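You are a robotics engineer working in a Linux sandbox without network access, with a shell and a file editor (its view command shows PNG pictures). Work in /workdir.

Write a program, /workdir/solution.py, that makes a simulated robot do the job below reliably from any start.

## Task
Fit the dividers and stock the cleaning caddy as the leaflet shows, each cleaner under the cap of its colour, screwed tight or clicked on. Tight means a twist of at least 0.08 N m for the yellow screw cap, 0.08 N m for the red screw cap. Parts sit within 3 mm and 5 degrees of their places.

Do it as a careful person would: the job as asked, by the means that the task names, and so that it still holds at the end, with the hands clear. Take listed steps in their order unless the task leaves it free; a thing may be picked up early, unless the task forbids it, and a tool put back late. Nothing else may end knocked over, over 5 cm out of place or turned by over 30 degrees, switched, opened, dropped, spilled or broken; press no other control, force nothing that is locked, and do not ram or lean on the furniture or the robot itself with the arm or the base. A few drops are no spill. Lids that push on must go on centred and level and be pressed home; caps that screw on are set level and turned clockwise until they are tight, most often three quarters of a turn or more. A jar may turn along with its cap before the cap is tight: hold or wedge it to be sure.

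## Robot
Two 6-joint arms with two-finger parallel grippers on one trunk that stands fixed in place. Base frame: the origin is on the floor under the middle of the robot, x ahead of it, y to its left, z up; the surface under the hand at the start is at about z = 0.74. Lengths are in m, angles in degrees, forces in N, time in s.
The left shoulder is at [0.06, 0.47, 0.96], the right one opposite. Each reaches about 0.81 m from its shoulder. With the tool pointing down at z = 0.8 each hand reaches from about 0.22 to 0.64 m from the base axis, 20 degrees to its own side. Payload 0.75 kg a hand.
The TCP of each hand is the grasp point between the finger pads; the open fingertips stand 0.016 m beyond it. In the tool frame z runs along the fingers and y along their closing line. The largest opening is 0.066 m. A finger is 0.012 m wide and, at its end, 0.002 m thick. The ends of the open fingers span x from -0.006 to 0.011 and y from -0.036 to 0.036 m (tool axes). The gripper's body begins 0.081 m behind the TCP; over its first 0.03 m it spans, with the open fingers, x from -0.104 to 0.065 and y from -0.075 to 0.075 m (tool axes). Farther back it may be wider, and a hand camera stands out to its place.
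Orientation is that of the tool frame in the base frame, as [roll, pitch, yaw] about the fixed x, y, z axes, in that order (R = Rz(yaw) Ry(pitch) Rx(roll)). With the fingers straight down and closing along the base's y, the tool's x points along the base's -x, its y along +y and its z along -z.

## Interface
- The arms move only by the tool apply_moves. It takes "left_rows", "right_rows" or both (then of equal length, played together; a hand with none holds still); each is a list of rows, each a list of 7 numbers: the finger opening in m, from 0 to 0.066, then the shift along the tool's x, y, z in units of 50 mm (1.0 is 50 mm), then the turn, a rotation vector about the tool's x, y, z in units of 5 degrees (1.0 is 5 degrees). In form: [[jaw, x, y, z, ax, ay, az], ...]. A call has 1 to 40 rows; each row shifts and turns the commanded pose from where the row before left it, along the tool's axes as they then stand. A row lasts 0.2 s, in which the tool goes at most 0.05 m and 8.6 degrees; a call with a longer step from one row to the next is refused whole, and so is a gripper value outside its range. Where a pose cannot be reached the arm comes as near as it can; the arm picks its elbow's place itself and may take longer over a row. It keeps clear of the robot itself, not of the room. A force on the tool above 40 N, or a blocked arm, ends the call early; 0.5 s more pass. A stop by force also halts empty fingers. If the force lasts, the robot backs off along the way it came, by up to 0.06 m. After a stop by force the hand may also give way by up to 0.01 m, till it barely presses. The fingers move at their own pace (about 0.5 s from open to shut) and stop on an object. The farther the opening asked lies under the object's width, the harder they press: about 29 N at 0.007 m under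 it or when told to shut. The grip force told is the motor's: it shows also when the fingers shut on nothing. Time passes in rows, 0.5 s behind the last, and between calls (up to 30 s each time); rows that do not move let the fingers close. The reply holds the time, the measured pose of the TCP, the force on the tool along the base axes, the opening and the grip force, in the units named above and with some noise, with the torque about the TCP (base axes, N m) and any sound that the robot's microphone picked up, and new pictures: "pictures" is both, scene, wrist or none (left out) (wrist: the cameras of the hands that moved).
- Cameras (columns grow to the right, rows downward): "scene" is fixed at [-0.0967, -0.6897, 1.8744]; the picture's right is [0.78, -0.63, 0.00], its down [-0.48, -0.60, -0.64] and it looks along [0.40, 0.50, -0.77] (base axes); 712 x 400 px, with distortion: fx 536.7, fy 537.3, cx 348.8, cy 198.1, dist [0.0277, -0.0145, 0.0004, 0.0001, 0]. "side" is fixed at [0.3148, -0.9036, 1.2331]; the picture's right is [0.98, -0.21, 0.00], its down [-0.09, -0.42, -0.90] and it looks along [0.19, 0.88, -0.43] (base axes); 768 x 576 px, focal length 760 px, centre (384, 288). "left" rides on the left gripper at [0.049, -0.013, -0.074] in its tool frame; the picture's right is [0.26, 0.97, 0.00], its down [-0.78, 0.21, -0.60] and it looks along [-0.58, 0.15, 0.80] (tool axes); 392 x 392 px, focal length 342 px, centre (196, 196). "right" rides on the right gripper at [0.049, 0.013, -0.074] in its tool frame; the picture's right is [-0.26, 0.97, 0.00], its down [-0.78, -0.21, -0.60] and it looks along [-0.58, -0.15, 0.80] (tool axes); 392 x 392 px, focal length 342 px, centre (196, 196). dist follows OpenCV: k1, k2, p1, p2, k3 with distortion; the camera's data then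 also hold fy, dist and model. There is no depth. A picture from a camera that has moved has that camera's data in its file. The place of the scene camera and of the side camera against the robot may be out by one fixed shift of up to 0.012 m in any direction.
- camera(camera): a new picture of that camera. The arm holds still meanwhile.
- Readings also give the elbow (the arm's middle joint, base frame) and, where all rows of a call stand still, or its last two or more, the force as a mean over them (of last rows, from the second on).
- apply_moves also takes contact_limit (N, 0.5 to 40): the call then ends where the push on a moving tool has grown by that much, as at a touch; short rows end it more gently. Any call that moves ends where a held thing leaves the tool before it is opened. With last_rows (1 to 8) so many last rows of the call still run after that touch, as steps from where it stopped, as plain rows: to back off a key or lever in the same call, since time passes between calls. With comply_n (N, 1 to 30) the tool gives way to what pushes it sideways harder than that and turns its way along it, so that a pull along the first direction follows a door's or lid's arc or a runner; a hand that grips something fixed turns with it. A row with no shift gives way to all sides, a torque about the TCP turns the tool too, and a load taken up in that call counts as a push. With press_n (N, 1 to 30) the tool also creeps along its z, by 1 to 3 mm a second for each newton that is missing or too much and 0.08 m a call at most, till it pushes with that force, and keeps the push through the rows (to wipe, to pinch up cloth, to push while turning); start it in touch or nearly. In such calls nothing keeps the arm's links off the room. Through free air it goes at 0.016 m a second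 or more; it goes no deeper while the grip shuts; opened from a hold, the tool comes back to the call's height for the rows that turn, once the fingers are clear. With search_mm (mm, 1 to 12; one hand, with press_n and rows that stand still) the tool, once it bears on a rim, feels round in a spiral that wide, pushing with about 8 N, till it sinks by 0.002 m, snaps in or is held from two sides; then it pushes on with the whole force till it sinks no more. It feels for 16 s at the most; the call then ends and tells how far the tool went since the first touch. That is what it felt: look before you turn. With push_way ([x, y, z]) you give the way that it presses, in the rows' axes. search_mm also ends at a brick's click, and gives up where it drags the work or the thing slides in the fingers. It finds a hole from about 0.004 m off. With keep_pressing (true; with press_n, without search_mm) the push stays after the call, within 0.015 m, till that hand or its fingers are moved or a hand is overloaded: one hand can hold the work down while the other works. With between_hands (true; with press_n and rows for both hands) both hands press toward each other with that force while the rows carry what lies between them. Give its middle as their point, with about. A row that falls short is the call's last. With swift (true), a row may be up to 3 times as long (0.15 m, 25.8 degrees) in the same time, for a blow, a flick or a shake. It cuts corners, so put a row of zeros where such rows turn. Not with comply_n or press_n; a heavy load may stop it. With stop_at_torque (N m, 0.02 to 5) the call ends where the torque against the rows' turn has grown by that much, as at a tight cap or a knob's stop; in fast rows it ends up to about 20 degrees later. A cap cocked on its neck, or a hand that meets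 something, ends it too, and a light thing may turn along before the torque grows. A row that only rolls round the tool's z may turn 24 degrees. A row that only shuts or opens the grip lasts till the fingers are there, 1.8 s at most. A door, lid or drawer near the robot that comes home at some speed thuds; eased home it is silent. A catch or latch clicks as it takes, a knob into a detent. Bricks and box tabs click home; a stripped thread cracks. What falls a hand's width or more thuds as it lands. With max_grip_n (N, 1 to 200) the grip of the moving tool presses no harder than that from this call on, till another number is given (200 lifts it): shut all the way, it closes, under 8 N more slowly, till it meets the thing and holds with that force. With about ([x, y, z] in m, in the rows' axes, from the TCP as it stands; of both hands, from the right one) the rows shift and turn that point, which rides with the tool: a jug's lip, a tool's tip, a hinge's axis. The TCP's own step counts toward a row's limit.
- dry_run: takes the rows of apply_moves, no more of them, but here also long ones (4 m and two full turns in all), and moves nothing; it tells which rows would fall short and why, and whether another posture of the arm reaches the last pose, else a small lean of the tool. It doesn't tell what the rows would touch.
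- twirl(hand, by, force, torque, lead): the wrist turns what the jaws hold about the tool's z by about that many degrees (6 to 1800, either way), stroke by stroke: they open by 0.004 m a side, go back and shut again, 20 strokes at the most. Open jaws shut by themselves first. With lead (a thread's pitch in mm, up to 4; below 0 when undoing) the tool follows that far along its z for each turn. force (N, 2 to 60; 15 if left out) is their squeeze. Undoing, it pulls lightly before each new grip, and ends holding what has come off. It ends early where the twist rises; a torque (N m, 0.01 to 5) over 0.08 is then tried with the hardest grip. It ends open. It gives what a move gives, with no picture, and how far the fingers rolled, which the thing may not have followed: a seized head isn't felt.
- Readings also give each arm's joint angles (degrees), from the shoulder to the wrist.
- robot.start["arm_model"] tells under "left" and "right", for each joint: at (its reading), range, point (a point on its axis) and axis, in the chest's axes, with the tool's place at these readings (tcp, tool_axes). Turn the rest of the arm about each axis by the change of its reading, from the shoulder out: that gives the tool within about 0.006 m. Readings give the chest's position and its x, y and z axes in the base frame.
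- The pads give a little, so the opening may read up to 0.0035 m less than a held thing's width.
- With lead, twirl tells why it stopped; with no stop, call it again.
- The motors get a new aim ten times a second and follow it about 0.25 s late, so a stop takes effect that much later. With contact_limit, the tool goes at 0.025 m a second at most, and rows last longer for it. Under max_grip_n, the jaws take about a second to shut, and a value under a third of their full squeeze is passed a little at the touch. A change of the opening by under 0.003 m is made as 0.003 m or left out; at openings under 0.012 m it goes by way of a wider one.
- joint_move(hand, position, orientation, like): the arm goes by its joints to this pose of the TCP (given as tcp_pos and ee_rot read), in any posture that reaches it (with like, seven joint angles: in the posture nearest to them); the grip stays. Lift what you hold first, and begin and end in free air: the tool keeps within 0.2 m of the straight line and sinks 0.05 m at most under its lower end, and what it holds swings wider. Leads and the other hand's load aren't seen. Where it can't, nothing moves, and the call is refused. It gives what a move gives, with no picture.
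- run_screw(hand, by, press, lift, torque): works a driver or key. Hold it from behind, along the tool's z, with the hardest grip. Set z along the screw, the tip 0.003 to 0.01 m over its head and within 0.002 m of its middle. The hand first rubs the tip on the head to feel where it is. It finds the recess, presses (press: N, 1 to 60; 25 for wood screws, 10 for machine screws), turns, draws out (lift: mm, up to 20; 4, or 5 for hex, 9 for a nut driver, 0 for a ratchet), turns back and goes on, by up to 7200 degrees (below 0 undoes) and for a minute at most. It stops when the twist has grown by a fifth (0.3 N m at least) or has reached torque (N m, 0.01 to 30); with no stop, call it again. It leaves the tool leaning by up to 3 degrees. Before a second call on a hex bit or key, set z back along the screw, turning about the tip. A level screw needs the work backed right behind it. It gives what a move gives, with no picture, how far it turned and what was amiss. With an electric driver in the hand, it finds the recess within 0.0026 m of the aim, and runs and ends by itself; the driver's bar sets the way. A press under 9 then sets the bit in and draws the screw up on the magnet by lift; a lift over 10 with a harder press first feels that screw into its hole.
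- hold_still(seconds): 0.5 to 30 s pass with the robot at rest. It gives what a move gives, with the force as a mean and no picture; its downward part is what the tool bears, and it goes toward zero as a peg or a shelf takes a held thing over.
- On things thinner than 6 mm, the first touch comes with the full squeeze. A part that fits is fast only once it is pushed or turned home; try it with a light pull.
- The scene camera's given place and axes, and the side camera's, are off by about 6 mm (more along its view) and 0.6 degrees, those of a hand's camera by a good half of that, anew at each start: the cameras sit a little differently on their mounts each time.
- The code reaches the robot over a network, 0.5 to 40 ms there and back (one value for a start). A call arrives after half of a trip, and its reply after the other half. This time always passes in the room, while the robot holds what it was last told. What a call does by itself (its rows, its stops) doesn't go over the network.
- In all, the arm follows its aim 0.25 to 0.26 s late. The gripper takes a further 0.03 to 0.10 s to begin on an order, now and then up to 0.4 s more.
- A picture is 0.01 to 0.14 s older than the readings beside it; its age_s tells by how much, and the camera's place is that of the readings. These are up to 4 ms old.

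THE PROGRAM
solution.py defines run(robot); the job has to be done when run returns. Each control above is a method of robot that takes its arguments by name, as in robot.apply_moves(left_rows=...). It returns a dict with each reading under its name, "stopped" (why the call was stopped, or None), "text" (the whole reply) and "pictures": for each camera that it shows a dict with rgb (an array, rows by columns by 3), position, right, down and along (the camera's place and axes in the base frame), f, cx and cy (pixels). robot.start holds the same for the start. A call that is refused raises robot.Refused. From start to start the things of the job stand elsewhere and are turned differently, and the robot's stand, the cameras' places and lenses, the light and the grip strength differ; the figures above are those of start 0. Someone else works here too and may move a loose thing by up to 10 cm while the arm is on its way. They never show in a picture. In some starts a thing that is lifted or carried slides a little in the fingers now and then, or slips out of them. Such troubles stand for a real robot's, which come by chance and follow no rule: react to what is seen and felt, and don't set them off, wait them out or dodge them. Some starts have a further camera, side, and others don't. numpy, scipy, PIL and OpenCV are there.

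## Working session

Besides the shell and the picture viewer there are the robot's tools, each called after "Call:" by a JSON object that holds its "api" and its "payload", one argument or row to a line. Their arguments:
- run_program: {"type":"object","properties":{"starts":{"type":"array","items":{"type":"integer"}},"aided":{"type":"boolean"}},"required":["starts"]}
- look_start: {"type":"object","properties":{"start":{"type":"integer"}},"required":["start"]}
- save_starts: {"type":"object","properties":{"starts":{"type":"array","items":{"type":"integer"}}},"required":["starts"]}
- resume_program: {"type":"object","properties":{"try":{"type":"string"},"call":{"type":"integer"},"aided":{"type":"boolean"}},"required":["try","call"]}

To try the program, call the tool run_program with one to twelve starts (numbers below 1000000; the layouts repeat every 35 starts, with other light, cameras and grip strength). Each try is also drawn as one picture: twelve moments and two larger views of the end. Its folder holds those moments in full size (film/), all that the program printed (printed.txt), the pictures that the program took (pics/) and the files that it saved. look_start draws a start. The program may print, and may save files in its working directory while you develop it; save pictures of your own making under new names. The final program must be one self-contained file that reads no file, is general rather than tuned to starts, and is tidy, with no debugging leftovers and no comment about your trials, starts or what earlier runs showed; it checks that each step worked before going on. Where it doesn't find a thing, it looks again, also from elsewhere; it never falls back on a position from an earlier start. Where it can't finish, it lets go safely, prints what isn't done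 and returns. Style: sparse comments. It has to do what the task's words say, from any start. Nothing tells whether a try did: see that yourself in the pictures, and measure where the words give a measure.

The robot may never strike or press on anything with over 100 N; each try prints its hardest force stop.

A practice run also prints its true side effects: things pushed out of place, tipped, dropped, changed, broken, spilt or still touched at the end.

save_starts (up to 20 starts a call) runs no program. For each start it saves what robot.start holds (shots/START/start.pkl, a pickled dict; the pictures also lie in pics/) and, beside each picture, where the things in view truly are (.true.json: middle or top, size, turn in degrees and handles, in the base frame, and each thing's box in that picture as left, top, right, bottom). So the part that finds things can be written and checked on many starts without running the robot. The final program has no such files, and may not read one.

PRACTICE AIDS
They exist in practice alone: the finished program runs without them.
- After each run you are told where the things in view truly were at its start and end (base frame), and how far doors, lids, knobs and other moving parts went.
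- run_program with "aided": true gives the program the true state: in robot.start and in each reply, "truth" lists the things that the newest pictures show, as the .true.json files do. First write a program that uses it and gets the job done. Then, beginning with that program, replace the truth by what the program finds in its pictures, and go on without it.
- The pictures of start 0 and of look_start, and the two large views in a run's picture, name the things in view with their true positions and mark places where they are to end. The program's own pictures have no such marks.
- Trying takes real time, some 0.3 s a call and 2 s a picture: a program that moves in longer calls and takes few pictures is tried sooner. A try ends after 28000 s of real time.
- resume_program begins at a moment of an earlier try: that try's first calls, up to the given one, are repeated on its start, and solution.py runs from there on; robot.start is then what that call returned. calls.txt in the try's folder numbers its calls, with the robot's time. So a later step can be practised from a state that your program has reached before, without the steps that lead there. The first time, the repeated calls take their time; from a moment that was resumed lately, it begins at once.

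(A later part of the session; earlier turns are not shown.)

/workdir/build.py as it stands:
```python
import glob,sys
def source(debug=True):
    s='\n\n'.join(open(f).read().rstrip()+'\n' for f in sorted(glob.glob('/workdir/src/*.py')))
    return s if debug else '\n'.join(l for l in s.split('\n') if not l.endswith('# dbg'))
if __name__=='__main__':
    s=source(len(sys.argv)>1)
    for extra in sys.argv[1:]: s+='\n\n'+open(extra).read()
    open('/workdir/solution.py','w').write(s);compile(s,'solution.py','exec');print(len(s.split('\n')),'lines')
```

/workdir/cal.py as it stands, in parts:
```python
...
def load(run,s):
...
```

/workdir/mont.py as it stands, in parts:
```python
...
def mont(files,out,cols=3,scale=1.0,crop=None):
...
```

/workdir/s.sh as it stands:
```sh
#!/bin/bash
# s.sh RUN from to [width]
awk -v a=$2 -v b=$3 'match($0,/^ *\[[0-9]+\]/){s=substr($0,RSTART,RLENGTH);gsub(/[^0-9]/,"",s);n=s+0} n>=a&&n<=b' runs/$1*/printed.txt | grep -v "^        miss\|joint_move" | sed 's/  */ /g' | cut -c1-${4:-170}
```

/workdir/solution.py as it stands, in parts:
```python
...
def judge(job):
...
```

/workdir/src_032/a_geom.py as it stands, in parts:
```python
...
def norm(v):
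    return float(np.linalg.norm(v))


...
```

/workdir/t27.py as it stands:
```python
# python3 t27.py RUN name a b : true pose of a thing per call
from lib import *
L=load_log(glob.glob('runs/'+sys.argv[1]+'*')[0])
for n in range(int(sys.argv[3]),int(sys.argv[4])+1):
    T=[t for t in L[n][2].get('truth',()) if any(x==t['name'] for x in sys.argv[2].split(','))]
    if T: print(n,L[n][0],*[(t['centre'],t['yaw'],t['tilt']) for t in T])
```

View /workdir/runs/032_start48/film.png

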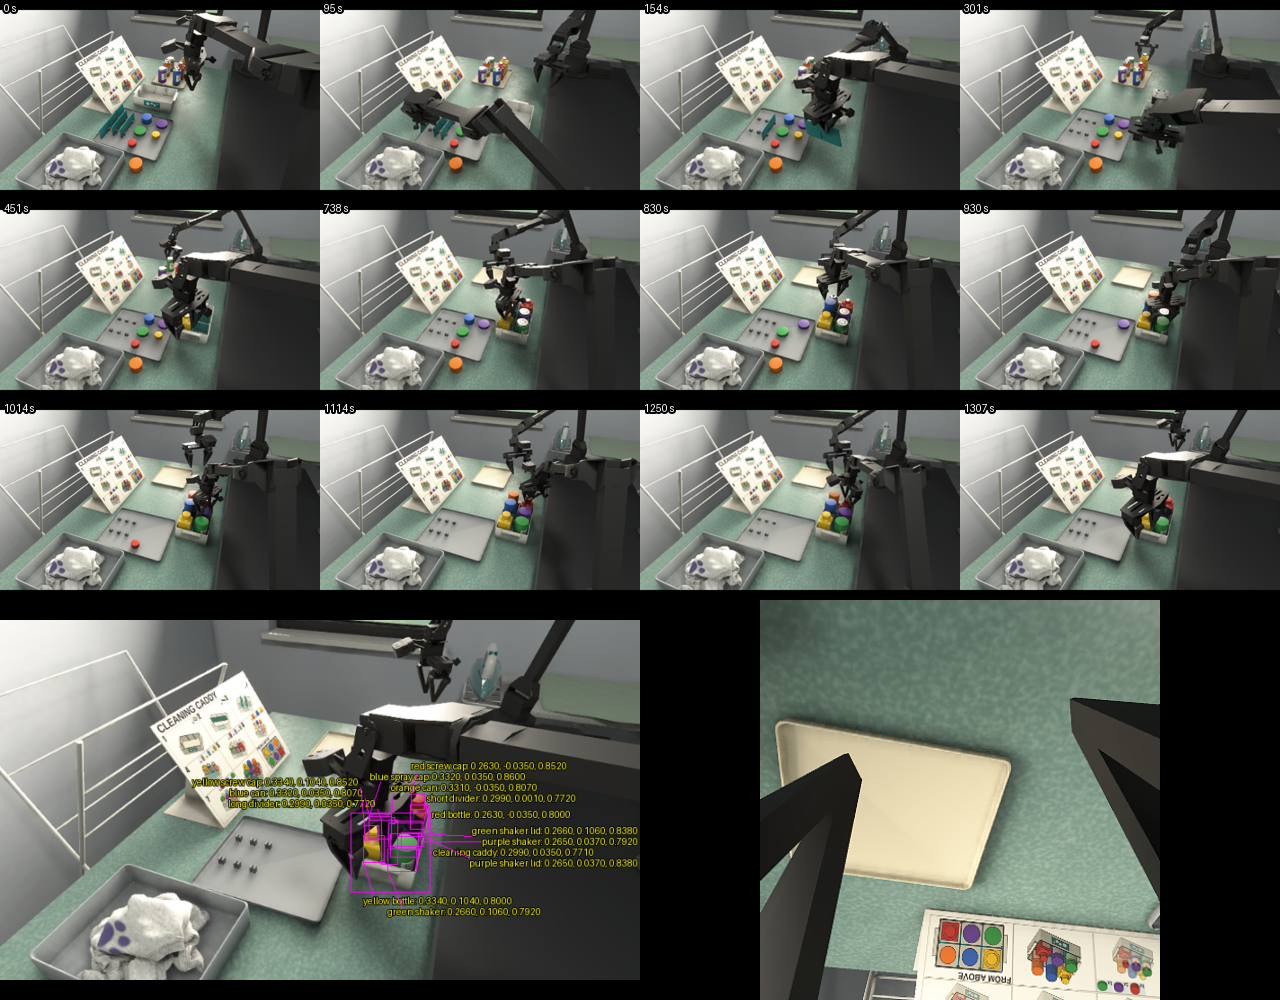

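```bash
cd /workdir && ./s.sh 032_start48 672 712 170; python3 t27.py 032_start48 "purple" 680 692
```

```text
[672] 994s 9 l [0.4392, 0.093, 0.8025] w0.0645 g0.1 F[0.6, -0.1, 1.0] 
 [673] left sees purple_cap:0.86
[674] 995s 2 l [0.438, 0.0914, 0.7863] w0.0645 g0.0 F[0.4, -1.1, 1.1] 
[675] 996s 3 l [0.4377, 0.0923, 0.7627] w0.0645 g0.1 F[-0.4, 0.5, 1.5] 
[676] 998s 1 l [0.4382, 0.0919, 0.7616] w0.0536 g12.0 F[-2.1, 1.9, 4.6] 
[677] 999s 2 l [0.4395, 0.0899, 0.7838] w0.0536 g12.6 F[0.5, -1.3, -2.5] 
[678] 1002s 8 r [0.3468, -0.1225, 0.9806] w0.0658 g0.1 F[-1.9, -3.1, -0.9] 
 post az -64 dip 42 dist 0.33
[679] 1008s 23 l [0.2674, 0.0381, 0.8725] w0.0536 g12.5 F[0.8, -0.3, 1.3] 
 [680] left sees purple_cap:0.76 green_cap:0.84 blue_cap:0.86 orange_cap:1.00 caddy:0.73 orange_can:1.00 purple_sha:0.59
 [681] right sees orange_cap:0.98 blue_cap:0.97 purple_cap:1.00 yellow_cap:1.00 red_bottle:0.82 caddy:0.94 orange_can:0.81 blue_can:0.92 purple_sha:0.86
 off [ -1.44 0.40 7.69 -0.70 0.36 -0.24]
[682] 1010s 1 l [0.2698, 0.0354, 0.8672] w0.0536 g13.0 F[-1.6, 4.4, 0.2] 
[683] 1011s 4 l [0.2678, 0.0378, 0.8635] w0.0536 g12.4 F[-0.4, 0.6, 1.5] 
 [684] left sees purple_cap:0.84 green_cap:0.82 blue_cap:0.71 orange_cap:1.00 caddy:0.75 orange_can:1.00
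 [685] right sees orange_cap:1.00 blue_cap:0.97 purple_cap:1.00 green_cap:0.86 red_bottle:0.84 caddy:0.96 orange_can:0.81 blue_can:0.92 purple_sha:0.86
 off [ -0.96 0.73 -1.39 0.42 -0.20 0.36]
[686] 1013s 5 l [0.2678, 0.0365, 0.8535] w0.0534 g11.9 F[-0.4, 0.5, 9.0] 
 [687] left sees purple_cap:0.84 green_cap:0.71 orange_cap:1.00 caddy:0.70 orange_can:1.00 short_divi:0.61
 [688] right sees orange_cap:1.00 blue_cap:1.00 purple_cap:1.00 red_bottle:0.81 caddy:0.94 orange_can:0.76 blue_can:0.92 purple_sha:0.69
 set on [ -0.56 0.26 2.90 -4.65 -7.57 0.34]
 TRUE purple shaker [0.269, 0.032, 0.792] yaw=-91.0 tilt=0 foot_top_z=[0.744, 0.84]
 TRUE purple shaker lid [0.266, 0.033, 0.842] yaw=-88.0 tilt=10 foot_top_z=[0.828, 0.856]
trouble: the purple cap does not sit level on the purple shaker
 TRUE purple shaker [0.269, 0.032, 0.792] yaw=-91.0 tilt=0 foot_top_z=[0.744, 0.84]
 TRUE purple shaker lid [0.266, 0.033, 0.842] yaw=-88.0 tilt=10 foot_top_z=[0.828, 0.856]
[691] 1016s 4 l [0.27, 0.0368, 0.9137] w0.0534 g12.0 F[0.4, -1.5, -2.6] 
[693] 1017s 1 r [0.3472, -0.1227, 0.981] w0.0658 g0.0 F[-1.3, -1.5, -0.1] 
[694] 1018s 2 r [0.3488, -0.1226, 1.0127] w0.0658 g0.1 F[-0.6, -0.2, -1.2] 
[696] 1020s 1 r [0.3499, -0.123, 1.0131] w0.0658 g0.0 F[0.5, 0.7, 1.3] 
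[697] 1024s 16 l [0.2972, 0.3333, 1.004] w0.0534 g11.9 F[2.6, -1.7, 0.8] 
[698] 1026s 9 r [0.2015, -0.062, 1.019] w0.0658 g0.2 F[-1.3, -4.8, -1.0] 
 [699] right sees orange_cap:0.95 blue_cap:1.00 green_cap:0.92 yellow_cap:1.00 red_cap:1.00 red_bottle:0.84 caddy:0.63 orange_can:0.78 purple_sha:0.94 blue_can:0.88 long_
[700] 1027s 1 r [0.1727, -0.0684, 1.0192] w0.0658 g0.1 F[1.1, 5.8, 1.6] 
 [701] right sees orange_cap:1.00 blue_cap:1.00 green_cap:0.96 yellow_cap:0.94 red_cap:1.00 red_bottle:0.96 caddy:0.63 purple_sha:0.93 blue_can:0.83 long_divid:0.71
[702] 1032s 9 r [0.0936, 0.0507, 0.933] w0.0658 g0.0 F[1.2, -4.2, -0.3] 
 post az 177 dip 32 dist 0.29
[703] 1035s 15 l [0.2699, 0.0392, 0.8724] w0.0534 g12.2 F[-2.5, 4.1, 0.4] 
 [704] left sees purple_cap:0.88 green_cap:0.94 blue_cap:0.74 orange_cap:1.00 red_bottle:0.96 purple_sha:0.75 orange_can:1.00 caddy:0.49 short_divi:0.80
 [705] right sees purple_cap:0.97 green_cap:1.00 blue_cap:0.95 yellow_cap:1.00 yellow_bot:0.65 caddy:0.65 purple_sha:0.93 red_bottle:0.47
 off [ -0.49 2.45 7.86 0.07 -0.83 0.41]
[706] 1037s 2 l [0.2718, 0.0373, 0.863] w0.0534 g11.1 F[-2.0, 3.2, 0.9] 
[707] 1038s 4 l [0.2694, 0.0385, 0.8615] w0.0534 g11.7 F[-0.2, -0.4, 2.0] 
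[708] 1040s 5 l [0.2699, 0.0374, 0.8611] w0.0534 g11.5 F[-0.1, -1.1, 2.3] 
 [709] left sees purple_cap:0.91 green_cap:0.67 blue_cap:0.68 red_bottle:0.88 blue_can:0.71 orange_can:0.76 caddy:0.46 short_divi:0.76
 [710] right sees purple_cap:1.00 green_cap:0.97 blue_cap:0.84 yellow_cap:1.00 yellow_bot:0.79 caddy:0.62 purple_sha:1.00 red_bottle:0.47
 off [ -0.45 1.09 -3.70 0.39 -0.31 0.17]
[711] 1043s 5 l [0.2694, 0.0383, 0.8496] w0.0534 g12.1 F[-1.4, 2.5, 12.9] 
 [712] left sees purple_cap:0.93 red_bottle:0.61 orange_can:1.00 caddy:0.38
```

```bash
cd /workdir && ./s.sh 032_start48 46 76 170 | grep -v "^\[" ; python3 t27.py 032_start48 "long divider,red screw cap" 49 60
```

```text
 [47] left sees purple_sha:0.71 blue_can:0.73 short_divi:0.80 long_divid:0.74
 post az -127 dip 42 dist 0.29
 [57] left sees caddy:0.88 long_divid:0.97
 [58] right sees purple_cap:0.88 blue_cap:1.00 green_cap:1.00 red_cap:1.00 caddy:0.67 long_divid:0.96 short_divi:0.83 short_divi:0.90
 off [ -3.40 1.37 12.09 0.13 -0.37 -0.54]
 [61] left sees caddy:0.90 long_divid:0.91
 [62] right sees purple_cap:1.00 blue_cap:1.00 yellow_cap:1.00 green_cap:1.00 red_cap:1.00 caddy:0.67 long_divid:0.95 short_divi:0.85 short_divi:0.86
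 off [ 0.16 0.07 -0.11 -0.13 -0.06 0.02]
 [64] left sees caddy:1.00 long_divid:0.92
 [65] right sees purple_cap:1.00 yellow_cap:1.00 blue_cap:1.00 green_cap:1.00 red_cap:1.00 caddy:0.67 long_divid:0.97 short_divi:0.88 short_divi:0.86
 off [ 0.07 -1.85 44.41 -0.22 -0.09 -0.07]
 [67] left sees long_divid:0.91
 [68] right sees purple_cap:1.00 yellow_cap:1.00 blue_cap:1.00 green_cap:1.00 red_cap:1.00 caddy:0.66 long_divid:0.96 short_divi:0.88 short_divi:0.86
 off [ -0.68 0.02 23.32 -0.33 -0.11 -0.23]
 [70] left sees 
 [71] right sees purple_cap:1.00 yellow_cap:1.00 blue_cap:1.00 green_cap:1.00 red_cap:1.00 caddy:0.67 long_divid:0.94 short_divi:0.88 short_divi:0.91
 off [ -0.02 -1.01 5.58 0.04 0.01 -0.29]
 refit long divider 0.50 -> 0.93 [ 5.76 1.52 1.26 -1.77 2.95 4.93]
 [75] left sees red_bottle:0.94 caddy:0.88 blue_can:0.83 purple_sha:0.97 orange_can:0.87 long_divid:0.93
 refit long divider 0.55 -> 0.91 [ 2.48 -3.74 -3.97 3.70 2.63 3.48]
 [76] right sees purple_cap:1.00 yellow_cap:1.00 blue_cap:1.00 green_cap:1.00 red_cap:1.00 orange_cap:1.00 caddy:0.69 short_divi:0.88 short_divi:0.91 long_divid:0.91
 END off [ 0.63 -3.05 0.11 -0.46 -0.27 -0.18]
=== fit_divider long divider True call 76 t 117.2
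grip short divider 1 [ 18.00 0.00 45.00] cost 14 [177.15 19.89 89.46]
49 apply_moves ([0.668, 0.17, 0.772], -90.0, 0) ([0.526, 0.248, 0.753], -90.0, 0)
50 apply_moves ([0.668, 0.17, 0.772], -90.0, 0) ([0.526, 0.248, 0.753], -90.0, 0)
51 apply_moves ([0.668, 0.17, 0.772], -90.0, 0) ([0.526, 0.248, 0.753], -90.0, 0)
52 apply_moves ([0.662, 0.172, 0.772], -89.0, 4) ([0.521, 0.248, 0.753], -89.0, 0)
53 apply_moves ([0.659, 0.171, 0.772], -89.0, 4) ([0.519, 0.247, 0.754], -90.0, 0)
54 apply_moves ([0.658, 0.17, 0.812], -89.0, 10) ([0.516, 0.248, 0.753], -89.0, 0)
55 apply_moves ([0.658, 0.17, 0.812], -89.0, 11) ([0.516, 0.248, 0.753], -89.0, 0)
56 apply_moves ([0.297, 0.031, 0.856], -91.0, 0) ([0.516, 0.248, 0.753], -89.0, 0)
57 camera ([0.297, 0.031, 0.856], -91.0, 0) ([0.516, 0.248, 0.753], -89.0, 0)
58 camera ([0.297, 0.031, 0.856], -91.0, 1) ([0.516, 0.248, 0.753], -89.0, 0)
59 apply_moves ([0.299, 0.031, 0.843], -90.0, 0) ([0.516, 0.248, 0.753], -89.0, 0)
60 apply_moves ([0.301, 0.03, 0.844], -90.0, 0) ([0.516, 0.248, 0.753], -89.0, 0)
```

```bash
cd /workdir
rm -rf src_033 && cp -r src src_033 && python3 build.py && python3 lint.py; grep -n "#" solution.py; cp solution.py final_033.py
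```

```text
2118 lines
undefined refusal 1038
undefined trouble 2056
195:# the leaflet's plan, seen from the label: colour, kind, column and row, in the order of its steps
205:# how high a cap's foot stands on its cleaner when it is laid on, and when it is fast
210:# the range of hue in degrees, and the saturation from which a paint counts
213:TABLE_TINT = (-0.19, -0.06)  # the logarithms of its red and its blue over its green
251:            if name == "orange":  # where red is clipped, orange drifts toward yellow
321:        # from above, a label's edge passes for the foot
425:    # the seventh unknown is how far blur swells the outline
685:            # the shoulder lags if it has to lift a stretched arm fast
789:                    queue.append(thing)  # its few borders are easily mistaken while the caddy is in doubt
963:        # start anew from the fitted place, so that the guess's own error is not laid to the arm
1273:# views over the table: the point in their middle, and the hand's turn and lean in degrees
1484:        if len(self.failed) > 1:  # in poor light its paint has to do
1501:        if thing.kind == "divider":  # tip it about its foot, or it would lever its tray along
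1511:        for other in self.loose(self.things) if on_tray else ():  # the tray may have shifted
1645:        arms = self.arms[::-1] if part.parent in self.cleaners else self.arms  # a cap's height shows best from aside
1987:            if tries:  # aim off by a part of the last miss
```

Call:
{"api": "run_program", "payload": {
  "starts": [1005,1021,1013]
}}

```text
start 1005: the program ran to its end; ended at 1276 s after 745 calls; force stops 1, the hardest at 43 N; side effects: none; picture: runs/033_start1005/film.png
truly, at the start (base frame, m): cleaning caddy middle [0.515, -0.082, 0.771], turned -162.0 degrees; long divider middle [0.718, 0.17, 0.772], turned -90.0 degrees; short divider middle [0.678, 0.17, 0.772], turned -90.0 degrees; short divider middle [0.638, 0.17, 0.772], turned -90.0 degrees; yellow bottle middle [0.542, -0.455, 0.8], turned -90.0 degrees; blue can middle [0.542, -0.295, 0.807], turned -90.0 degrees; orange can middle [0.638, -0.375, 0.807], turned -90.0 degrees; green shaker middle [0.638, -0.455, 0.792], turned -90.0 degrees; purple shaker middle [0.638, -0.295, 0.792], turned -90.0 degrees; red bottle middle [0.542, -0.375, 0.8], turned -90.0 degrees; yellow screw cap middle [0.498, 0.17, 0.753], turned -90.0 degrees; blue spray cap middle [0.576, 0.092, 0.76], turned -90.0 degrees; orange spray cap middle [0.498, 0.248, 0.76], turned -90.0 degrees; green shaker lid middle [0.576, 0.17, 0.751], turned -90.0 degrees; purple shaker lid middle [0.498, 0.092, 0.751], turned -90.0 degrees; red screw cap middle [0.576, 0.248, 0.753], turned -90.0 degrees
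truly, at the end (base frame, m): cleaning caddy middle [0.294, 0.033, 0.771], turned -89.0 degrees; long divider middle [0.294, 0.033, 0.772], turned -89.0 degrees; short divider middle [0.294, -0.001, 0.772], turned -179.0 degrees; short divider middle [0.293, 0.068, 0.772], turned -179.0 degrees; yellow bottle middle [0.327, 0.104, 0.8], turned -90.0 degrees; blue can middle [0.327, 0.035, 0.807], turned -89.0 degrees; orange can middle [0.328, -0.034, 0.807], turned -96.0 degrees; green shaker middle [0.257, 0.104, 0.792], turned -88.0 degrees; purple shaker middle [0.259, 0.035, 0.792], turned -87.0 degrees; red bottle middle [0.26, -0.037, 0.8], turned -90.0 degrees; yellow screw cap middle [0.327, 0.104, 0.852], turned -92.0 degrees; blue spray cap middle [0.327, 0.035, 0.86], turned -89.0 degrees; orange spray cap middle [0.328, -0.034, 0.86], turned -102.0 degrees; green shaker lid middle [0.257, 0.104, 0.838], turned -87.0 degrees; purple shaker lid middle [0.259, 0.035, 0.838], turned -90.0 degrees; red screw cap middle [0.26, -0.037, 0.852], turned 0.0 degrees
trouble: the fingers do not come down around the short divider 2
trouble: the short divider 2 is not where it was
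trouble: stopped on the way: stopped in row 5 (right hand): the force on the tool passed its limit at 43 N (the readings are from after the stop); the commanded pose is now the measured one
the orange can slipped out
the caddy is stocked

start 1021: the program ran to its end; ended at 1028 s after 638 calls; force stops 0; side effects: none; picture: runs/033_start1021/film.png
truly, at the start (base frame, m): cleaning caddy middle [0.505, -0.151, 0.771], turned -94.0 degrees; long divider middle [0.668, 0.12, 0.772], turned -90.0 degrees; short divider middle [0.628, 0.12, 0.772], turned -90.0 degrees; short divider middle [0.588, 0.12, 0.772], turned -90.0 degrees; yellow bottle middle [0.48, -0.504, 0.8], turned -89.0 degrees; blue can middle [0.477, -0.344, 0.807], turned -89.0 degrees; orange can middle [0.574, -0.422, 0.807], turned -89.0 degrees; green shaker middle [0.576, -0.502, 0.792], turned -89.0 degrees; purple shaker middle [0.573, -0.342, 0.792], turned -89.0 degrees; red bottle middle [0.478, -0.424, 0.8], turned -89.0 degrees; yellow screw cap middle [0.448, 0.12, 0.753], turned -90.0 degrees; blue spray cap middle [0.526, 0.042, 0.76], turned -90.0 degrees; orange spray cap middle [0.448, 0.198, 0.76], turned -90.0 degrees; green shaker lid middle [0.526, 0.12, 0.751], turned -90.0 degrees; purple shaker lid middle [0.448, 0.042, 0.751], turned -90.0 degrees; red screw cap middle [0.526, 0.198, 0.753], turned -90.0 degrees
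truly, at the end (base frame, m): cleaning caddy middle [0.306, 0.022, 0.771], turned -92.0 degrees; long divider middle [0.307, 0.022, 0.772], turned -92.0 degrees; short divider middle [0.305, -0.012, 0.772], turned 178.0 degrees; short divider middle [0.308, 0.056, 0.772], turned 178.0 degrees; yellow bottle middle [0.342, 0.09, 0.8], turned -92.0 degrees; blue can middle [0.341, 0.021, 0.807], turned -90.0 degrees; orange can middle [0.339, -0.049, 0.807], turned -89.0 degrees; green shaker middle [0.275, 0.093, 0.792], turned -88.0 degrees; purple shaker middle [0.271, 0.024, 0.792], turned -93.0 degrees; red bottle middle [0.27, -0.046, 0.8], turned -92.0 degrees; yellow screw cap middle [0.342, 0.09, 0.852], turned -72.0 degrees; blue spray cap middle [0.341, 0.021, 0.86], turned -92.0 degrees; orange spray cap middle [0.339, -0.049, 0.86], turned -90.0 degrees; green shaker lid middle [0.275, 0.093, 0.838], turned -91.0 degrees; purple shaker lid middle [0.271, 0.024, 0.838], turned -92.0 degrees; red screw cap middle [0.27, -0.046, 0.852], turned -10.0 degrees
the caddy is stocked

start 1013: the program ran to its end; ended at 1139 s after 708 calls; force stops 0; side effects: none; picture: runs/033_start1013/film.png
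truly, at the start (base frame, m): cleaning caddy middle [0.491, -0.093, 0.771], turned 155.0 degrees; long divider middle [0.668, 0.17, 0.772], turned -90.0 degrees; short divider middle [0.628, 0.17, 0.772], turned -90.0 degrees; short divider middle [0.588, 0.17, 0.772], turned -90.0 degrees; yellow bottle middle [0.492, -0.455, 0.8], turned -90.0 degrees; blue can middle [0.492, -0.295, 0.807], turned -90.0 degrees; orange can middle [0.588, -0.375, 0.807], turned -90.0 degrees; green shaker middle [0.588, -0.455, 0.792], turned -90.0 degrees; purple shaker middle [0.588, -0.295, 0.792], turned -90.0 degrees; red bottle middle [0.492, -0.375, 0.8], turned -90.0 degrees; yellow screw cap middle [0.448, 0.17, 0.753], turned -90.0 degrees; blue spray cap middle [0.526, 0.092, 0.76], turned -90.0 degrees; orange spray cap middle [0.448, 0.248, 0.76], turned -90.0 degrees; green shaker lid middle [0.526, 0.17, 0.751], turned -90.0 degrees; purple shaker lid middle [0.448, 0.092, 0.751], turned -90.0 degrees; red screw cap middle [0.526, 0.248, 0.753], turned -90.0 degrees
truly, at the end (base frame, m): cleaning caddy middle [0.293, 0.043, 0.771], turned -88.0 degrees; long divider middle [0.293, 0.043, 0.772], turned -88.0 degrees; short divider middle [0.294, 0.009, 0.772], turned -178.0 degrees; short divider middle [0.292, 0.078, 0.772], turned -178.0 degrees; yellow bottle middle [0.324, 0.114, 0.8], turned -89.0 degrees; blue can middle [0.327, 0.045, 0.807], turned -89.0 degrees; orange can middle [0.331, -0.025, 0.807], turned -89.0 degrees; green shaker middle [0.255, 0.111, 0.792], turned -90.0 degrees; purple shaker middle [0.258, 0.043, 0.792], turned -89.0 degrees; red bottle middle [0.262, -0.026, 0.8], turned -89.0 degrees; yellow screw cap middle [0.324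, 0.114, 0.852], turned -43.0 degrees; blue spray cap middle [0.327, 0.045, 0.86], turned -88.0 degrees; orange spray cap middle [0.331, -0.025, 0.86], turned -89.0 degrees; green shaker lid middle [0.255, 0.111, 0.838], turned -91.0 degrees; purple shaker lid middle [0.258, 0.043, 0.838], turned -75.0 degrees; red screw cap middle [0.262, -0.026, 0.852], turned -2.0 degrees
trouble: the red cap does not sit level on the red bottle
trouble: the red cap does not sit level on the red bottle
trouble: the red cap is not seen where it should be
trouble: the red cap is not seen where it should be
the caddy is stocked
```

```bash
cd /workdir; ls runs/033_start1005; ls runs/033_start1005/pics | head -8; ls runs/033_start1005/pics | wc -l; head -c 1500 runs/033_start1005/calls.txt; grep -n "limit" runs/033_start1005/calls.txt | head
cat > judge.py <<'E'
import re,sys,numpy as np
P={'long divider':[(0,0)],'short divider':[(34.5,0),(-34.5,0)],'yellow':[(-69,34)],'blue':[(0,34)],'orange':[(69,34)],'green':[(-69,-34)],'purple':[(0,-34)],'red':[(69,-34)]}
for line in sys.stdin:
    T=[(n.strip(),np.array(eval(c)),float(y)) for n,c,y in re.findall(r'([a-z ]+) middle (\[.*?\]), turned (\S+) degrees',line)]
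    if not T: continue
    _,c,y=T[0];parts=[t for t in T[1:] if t[0].split()[-1] not in('cap','lid')]
    def offs(a):
        a=np.radians(a);R=np.array([[np.cos(a),np.sin(a)],[-np.sin(a),np.cos(a)]])
        return [min(np.linalg.norm(R@(p-c)[:2]*1e3-q) for q in P.get(n) or P[n.split()[0]]) for n,p,_ in parts]
    print(line.split()[0],'max %.1f'%max(offs(y)),' '.join(f"{n.split()[0]} {o:.1f}/{(t-y+45)%90-45:.0f}" for (n,_,t),o in zip(parts,offs(y))))
E
python3 judge.py <<'E'
1005 : cleaning caddy middle [0.294, 0.033, 0.771], turned -89.0 degrees; long divider middle [0.294, 0.033, 0.772], turned -89.0 degrees; short divider middle [0.294, -0.001, 0.772], turned -179.0 degrees; short divider middle [0.293, 0.068, 0.772], turned -179.0 degrees; yellow bottle middle [0.327, 0.104, 0.8], turned -90.0 degrees; blue can middle [0.327, 0.035, 0.807], turned -89.0 degrees; orange can middle [0.328, -0.034, 0.807], turned -96.0 degrees; green shaker middle [0.257, 0.104, 0.792], turned -88.0 degrees; purple shaker middle [0.259, 0.035, 0.792], turned -87.0 degrees; red bottle middle [0.26, -0.037, 0.8], turned -90.0 degrees
1021 : cleaning caddy middle [0.306, 0.022, 0.771], turned -92.0 degrees; long divider middle [0.307, 0.022, 0.772], turned -92.0 degrees; short divider middle [0.305, -0.012, 0.772], turned 178.0 degrees; short divider middle [0.308, 0.056, 0.772], turned 178.0 degrees; yellow bottle middle [0.342, 0.09, 0.8], turned -92.0 degrees; blue can middle [0.341, 0.021, 0.807], turned -90.0 degrees; orange can middle [0.339, -0.049, 0.807], turned -89.0 degrees; green shaker middle [0.275, 0.093, 0.792], turned -88.0 degrees; purple shaker middle [0.271, 0.024, 0.792], turned -93.0 degrees; red bottle middle [0.27, -0.046, 0.8], turned -92.0 degrees
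1013 : cleaning caddy middle [0.293, 0.043, 0.771], turned -88.0 degrees; long divider middle [0.293, 0.043, 0.772], turned -88.0 degrees; short divider middle [0.294, 0.009, 0.772], turned -178.0 degrees; short divider middle [0.292, 0.078, 0.772], turned -178.0 degrees; yellow bottle middle [0.324, 0.114, 0.8], turned -89.0 degrees; blue can middle [0.327, 0.045, 0.807], turned -89.0 degrees; orange can middle [0.331, -0.025, 0.807], turned -89.0 degrees; green shaker middle [0.255, 0.111, 0.792], turned -90.0 degrees; purple shaker middle [0.258, 0.043, 0.792], turned -89.0 degrees; red bottle middle [0.262, -0.026, 0.8], turned -89.0 degrees
E
```

```text
calls.txt
film
film.png
pics
printed.txt
solution.py
000_left.json
000_left.png
000_right.json
000_right.png
000_scene.json
000_scene.png
000_side.json
000_side.png
500
1 1.7 s apply_moves
2 1.7 s camera
3 1.8 s camera
4 4.2 s apply_moves
5 4.3 s camera
6 4.3 s camera
7 6.3 s apply_moves
8 6.3 s camera
9 6.4 s camera
10 8.8 s apply_moves
11 8.8 s camera
12 8.8 s camera
13 22.6 s apply_moves
14 28.4 s apply_moves
15 28.4 s camera
16 29.7 s apply_moves
17 31.4 s apply_moves
18 33.1 s apply_moves
19 34.7 s apply_moves
20 35.6 s apply_moves
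21 36.8 s apply_moves
22 49.3 s apply_moves
23 57.0 s apply_moves
24 59.9 s apply_moves
25 60.0 s camera
26 62.1 s apply_moves
27 62.1 s camera
28 63.5 s apply_moves
29 64.4 s apply_moves
30 65.8 s apply_moves
31 66.9 s apply_moves
32 67.0 s camera
33 67.3 s camera
34 74.4 s apply_moves
35 74.4 s camera
36 75.8 s apply_moves
37 76.9 s apply_moves
38 79.7 s apply_moves
39 80.6 s apply_moves
40 82.0 s apply_moves
41 82.8 s joint_move
42 85.6 s apply_moves
43 85.7 s camera
44 87.8 s apply_moves
45 87.8 s camera
46 95.4 s apply_moves
47 96.4 s apply_moves
48 96.4 s camera
49 99.7 s apply_moves
50 99.8 s camera
51 101.1 s apply_moves
52 102.3 s apply_moves
53 104.0 s apply_moves
54 105.8 s apply_moves
55 106.8 s apply_moves
56 107.5 s apply_moves
57 108.7 s apply_moves
58 111.9 s apply_moves
59 117.8 s apply_moves
60 117.8 s camera
61 118.1 s camera
62 119.4 s apply_moves
63 120.8 s apply_moves
64 122.3 s apply_moves
65 122.4 s camera
66 122.6 s camera
67 126.7 s apply_moves
68 126.8 s camera
69 127.0 s camera
70 129.2 s apply_moves
71 129.2 s camera
72 129.4 s camera
73 131.2 s apply_moves
74 131.2 s camera
75 131005 max 3.2 long 0.0/0 short 0.8/0 short 0.6/0 yellow 1.4/-1 blue 1.7/0 orange 1.8/-7 green 3.2/1 purple 2.8/2 red 1.3/-1
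1021 max 1.7 long 1.0/0 short 0.5/0 short 0.9/0 yellow 0.4/0 blue 1.0/2 orange 1.7/3 green 1.0/4 purple 1.3/-1 red 0.4/0
1013 max 1.6 long 0.0/0 short 0.5/0 short 0.6/0 yellow 1.0/-1 blue 0.8/-1 orange 1.6/-1 green 1.6/-2 purple 1.6/-1 red 1.3/-1
```

```bash
cd /workdir && grep -n joint_move runs/033_start1005/calls.txt | head -20; cat mont.py; cat runs/033_start1005/pics/015_right.json 2>/dev/null | head -c 600; ls runs/033_start1005/pics | sed -n 9,40p | tr '\n' ' '
```

```text
41:41 82.8 s joint_move
119:119 188.7 s joint_move
133:133 209.3 s joint_move
144:144 224.1 s joint_move
148:148 227.7 s joint_move
158:158 244.5 s joint_move
162:162 247.9 s joint_move
289:289 425.5 s joint_move
293:293 429.5 s joint_move
394:394 601.5 s joint_move
397:397 614.9 s joint_move
400:400 628.0 s joint_move
403:403 641.8 s joint_move
406:406 655.2 s joint_move
409:409 668.7 s joint_move
412:412 681.8 s joint_move
415:415 703.0 s joint_move
418:418 718.3 s joint_move
421:421 733.6 s joint_move
652:652 1033.3 s joint_move
import sys
from PIL import Image, ImageDraw
def mont(files,out,cols=3,scale=1.0,crop=None):
    ims=[f if isinstance(f,Image.Image) else Image.open(f).convert('RGB') for f in files]
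    if crop: ims=[i.crop(crop) for i in ims]
    ims=[i.resize((int(i.width*scale),int(i.height*scale)),Image.BICUBIC) for i in ims]
    w=max(i.width for i in ims);h=max(i.height for i in ims)
    W=Image.new('RGB',(w*min(cols,len(ims)),h*((len(ims)+cols-1)//cols)))
    for k,(i,f) in enumerate(zip(ims,files)):
        if isinstance(f,str): ImageDraw.Draw(i).text((3,3),f.split('/')[-1],fill=(255,0,255))
        W.paste(i,(w*(k%cols),h*(k//cols)))
    W.save(out)
if __name__=='__main__':
    import glob
    d=sys.argv[1];cols=int(sys.argv[2]);sc=float(sys.argv[3])
    fs=[f for a in sys.argv[4:] for f in sorted(glob.glob(f'{d}/pics/{a}*.png'))]
    mont(fs,'v/m.png',cols,sc)
002_left.json 002_left.png 003_right.json 003_right.png 005_left.json 005_left.png 006_right.json 006_right.png 009_left.json 009_left.png 010_right.json 010_right.png 012_left.json 012_left.png 013_right.json 013_right.png 018_right.json 018_right.png 031_left.json 031_left.png 034_left.json 034_left.png 039_left.json 039_left.png 040_right.json 040_right.png 044_left.json 044_left.png 054_left.json 054_left.png 056_left.json 056_left.png 
```

View /workdir/runs/033_start1005/film.png

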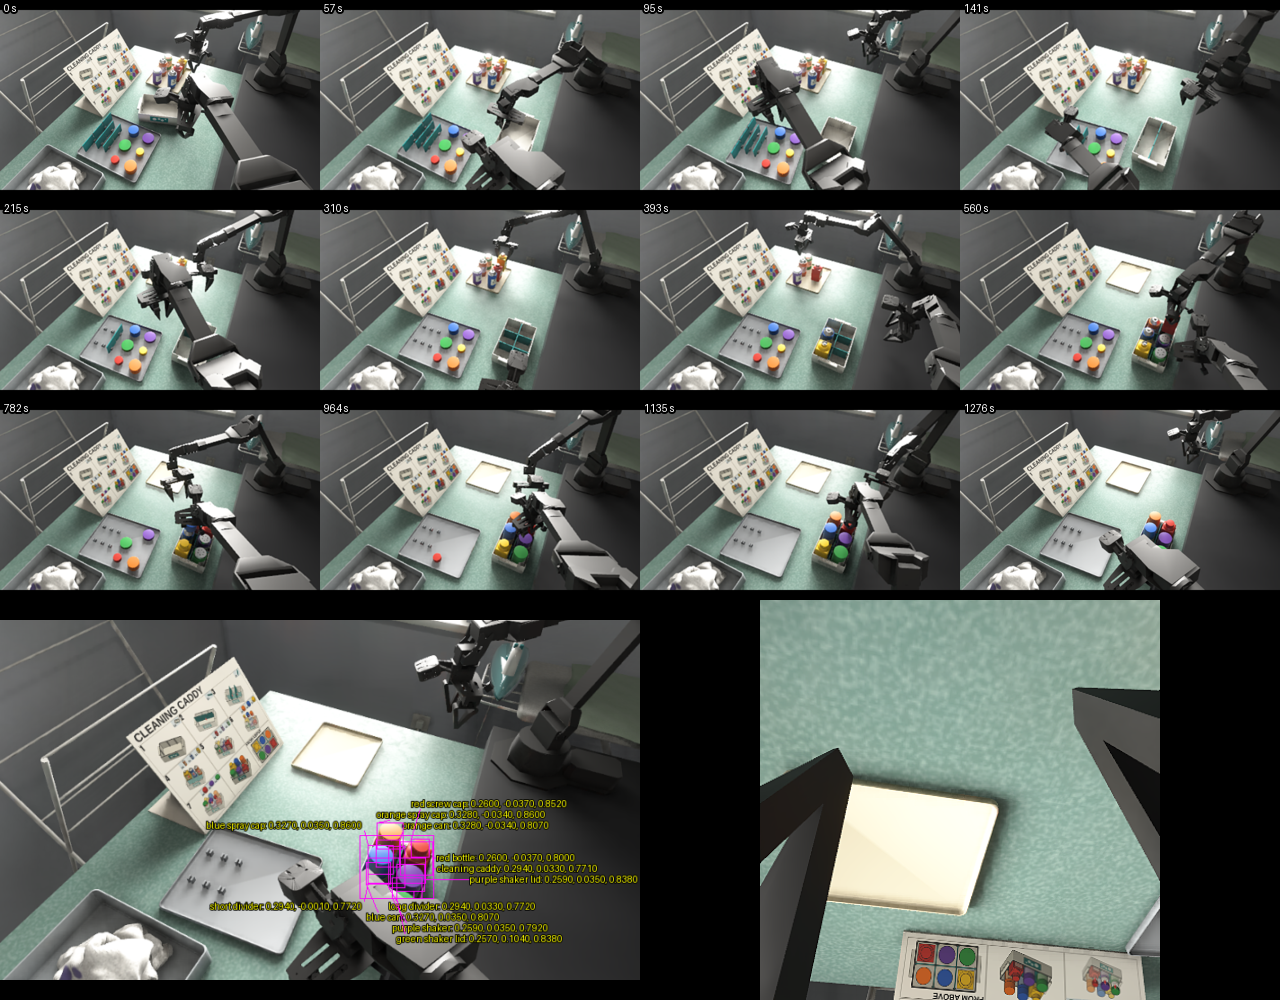

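```bash
cd /workdir && cat > pv.py <<'E'
# python3 pv.py RUN cols scale a b : the program's pictures of calls a..b
import sys,glob,json
from mont import *
d=glob.glob('runs/'+sys.argv[1]+'*')[0];cams=[l.split() for l in open(d+'/calls.txt') if l.split()[-1]=='camera']
fs=sorted([f for f in glob.glob(d+'/pics/*.png') if '/000_' not in f],key=lambda f:int(f.split('/')[-1].split('_')[0]));assert len(fs)==len(cams),(len(fs),len(cams))
ims=[]
for c,f in zip(cams,fs):
    if int(sys.argv[4])<=int(c[0])<=int(sys.argv[5]):
        im=Image.open(f).convert('RGB');ImageDraw.Draw(im).text((3,3),f"{c[0]} {c[1]}s {f.split('_')[-1]}",fill=(255,0,255));ims.append(im);print(c[0],c[1],f.split('/')[-1],json.load(open(f[:-3]+'json')).get('position'))
mont(ims,'v/m.png',int(sys.argv[2]),float(sys.argv[3]))
E
sed -n 255,300p runs/033_start1005/calls.txt | awk '{printf "%s:%s:%s ",$1,$2,substr($4,1,3)}'; echo; python3 pv.py 033_start1005 4 0.9 266 298
```

```text
255:374.7:cam 256:376.0:app 257:377.3:app 258:378.9:app 259:378.9:cam 260:379.1:cam 261:381.3:app 262:382.9:app 263:382.9:cam 264:383.2:cam 265:384.6:app 266:385.6:app 267:386.9:app 268:387.7:app 269:387.7:cam 270:387.9:cam 271:392.9:app 272:393.0:cam 273:394.6:app 274:396.3:app 275:397.8:app 276:398.9:app 277:402.6:app 278:409.7:app 279:409.7:cam 280:410.3:cam 281:417.4:app 282:418.4:app 283:418.5:cam 284:418.8:cam 285:421.0:app 286:422.8:app 287:423.6:app 288:424.7:app 289:425.5:joi 290:426.2:app 291:427.2:app 292:428.7:app 293:429.5:joi 294:430.6:app 295:434.1:app 296:434.1:cam 297:435.6:app 298:435.7:cam 299:439.7:app 300:439.7:cam 
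269 387.7 302_left.png [0.0535, -0.0218, 0.969]
270 387.9 303_right.png [0.281, 0.019, 0.9696]
272 393.0 306_right.png [0.593, -0.3659, 0.9827]
279 409.7 313_left.png [0.1293, 0.1174, 0.9546]
280 410.3 314_right.png [0.2749, -0.0267, 0.9788]
283 418.5 318_left.png [0.4765, 0.1681, 0.9517]
284 418.8 319_right.png [0.2788, -0.0249, 0.9785]
296 434.1 331_right.png [0.1681, -0.101, 1.1071]
298 435.7 333_right.png [0.1898, -0.1503, 1.1092]
```

View /workdir/v/m.png

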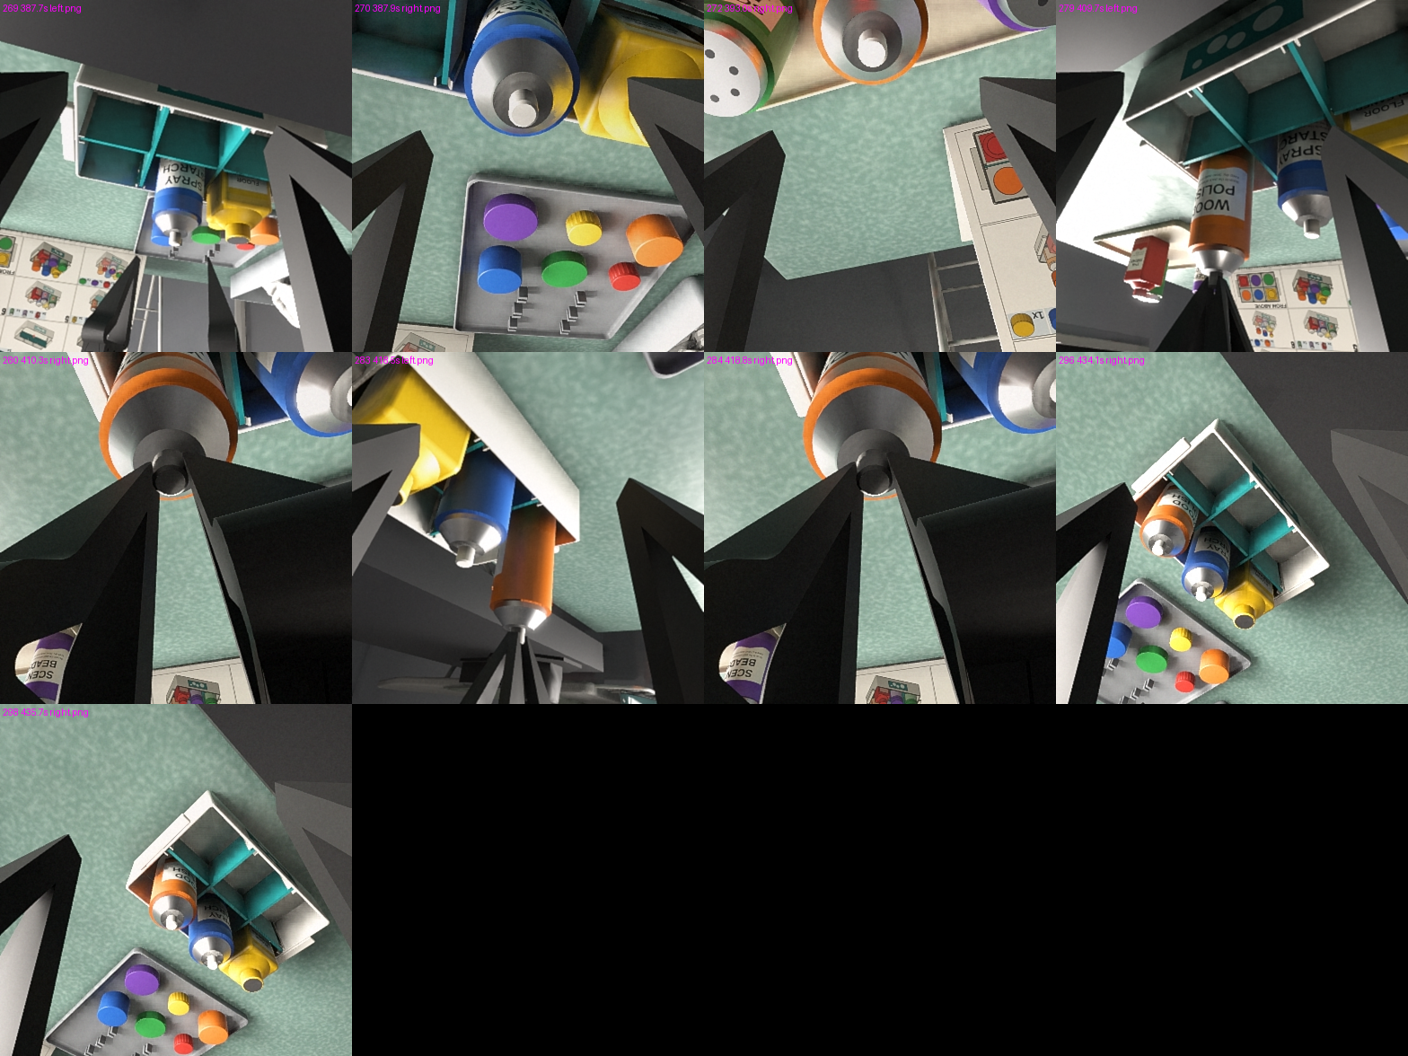

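```bash
cd /workdir && sed -n 108,175p runs/033_start1005/calls.txt | awk '{printf "%s:%s:%s ",$1,$2,substr($4,1,3)}'; echo; python3 pv.py 033_start1005 5 0.75 110 170
```

```text
108:170.3:app 109:170.3:cam 110:170.6:cam 111:179.6:app 112:179.6:cam 113:180.8:app 114:182.1:app 115:183.7:app 116:185.6:app 117:186.6:app 118:187.9:app 119:188.7:joi 120:193.2:app 121:193.2:cam 122:195.1:app 123:195.1:cam 124:197.7:app 125:197.7:cam 126:199.2:app 127:200.5:app 128:202.1:app 129:203.8:app 130:206.2:app 131:207.1:app 132:208.5:app 133:209.3:joi 134:213.3:app 135:213.3:cam 136:215.1:app 137:215.2:cam 138:217.7:app 139:217.8:cam 140:219.4:app 141:220.6:app 142:221.7:app 143:223.3:app 144:224.1:joi 145:225.0:app 146:225.8:app 147:226.9:app 148:227.7:joi 149:228.4:app 150:231.2:app 151:231.3:cam 152:235.7:app 153:235.8:cam 154:241.1:app 155:241.1:cam 156:242.1:app 157:243.7:app 158:244.5:joi 159:245.2:app 160:246.0:app 161:247.1:app 162:247.9:joi 163:248.7:app 164:249.4:app 165:249.4:cam 166:254.4:app 167:254.5:cam 168:257.4:app 169:257.4:cam 170:259.0:app 171:260.4:app 172:261.9:app 173:263.2:app 174:264.1:app 175:265.3:app 
110 170.6 130_right.png [0.3902, -0.2362, 0.9569]
112 179.6 133_left.png [0.6071, 0.1636, 0.9125]
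121 193.2 143_left.png [0.4336, 0.2085, 1.1051]
123 195.1 145_left.png [0.3711, 0.155, 1.1083]
125 197.7 147_left.png [0.5916, 0.2675, 0.8945]
135 213.3 158_left.png [0.4413, 0.2067, 1.1055]
137 215.2 161_left.png [0.3795, 0.1549, 1.1039]
139 217.8 163_left.png [0.5957, 0.2665, 0.8899]
151 231.3 176_right.png [0.1566, -0.1073, 1.0966]
153 235.8 178_left.png [0.4479, 0.1987, 1.0878]
155 241.1 181_left.png [0.6185, 0.1585, 0.8924]
165 249.4 191_right.png [0.1639, -0.1049, 1.1073]
167 254.5 194_left.png [0.3958, 0.2252, 1.0633]
169 257.4 196_left.png [0.6097, 0.2679, 0.8904]
```

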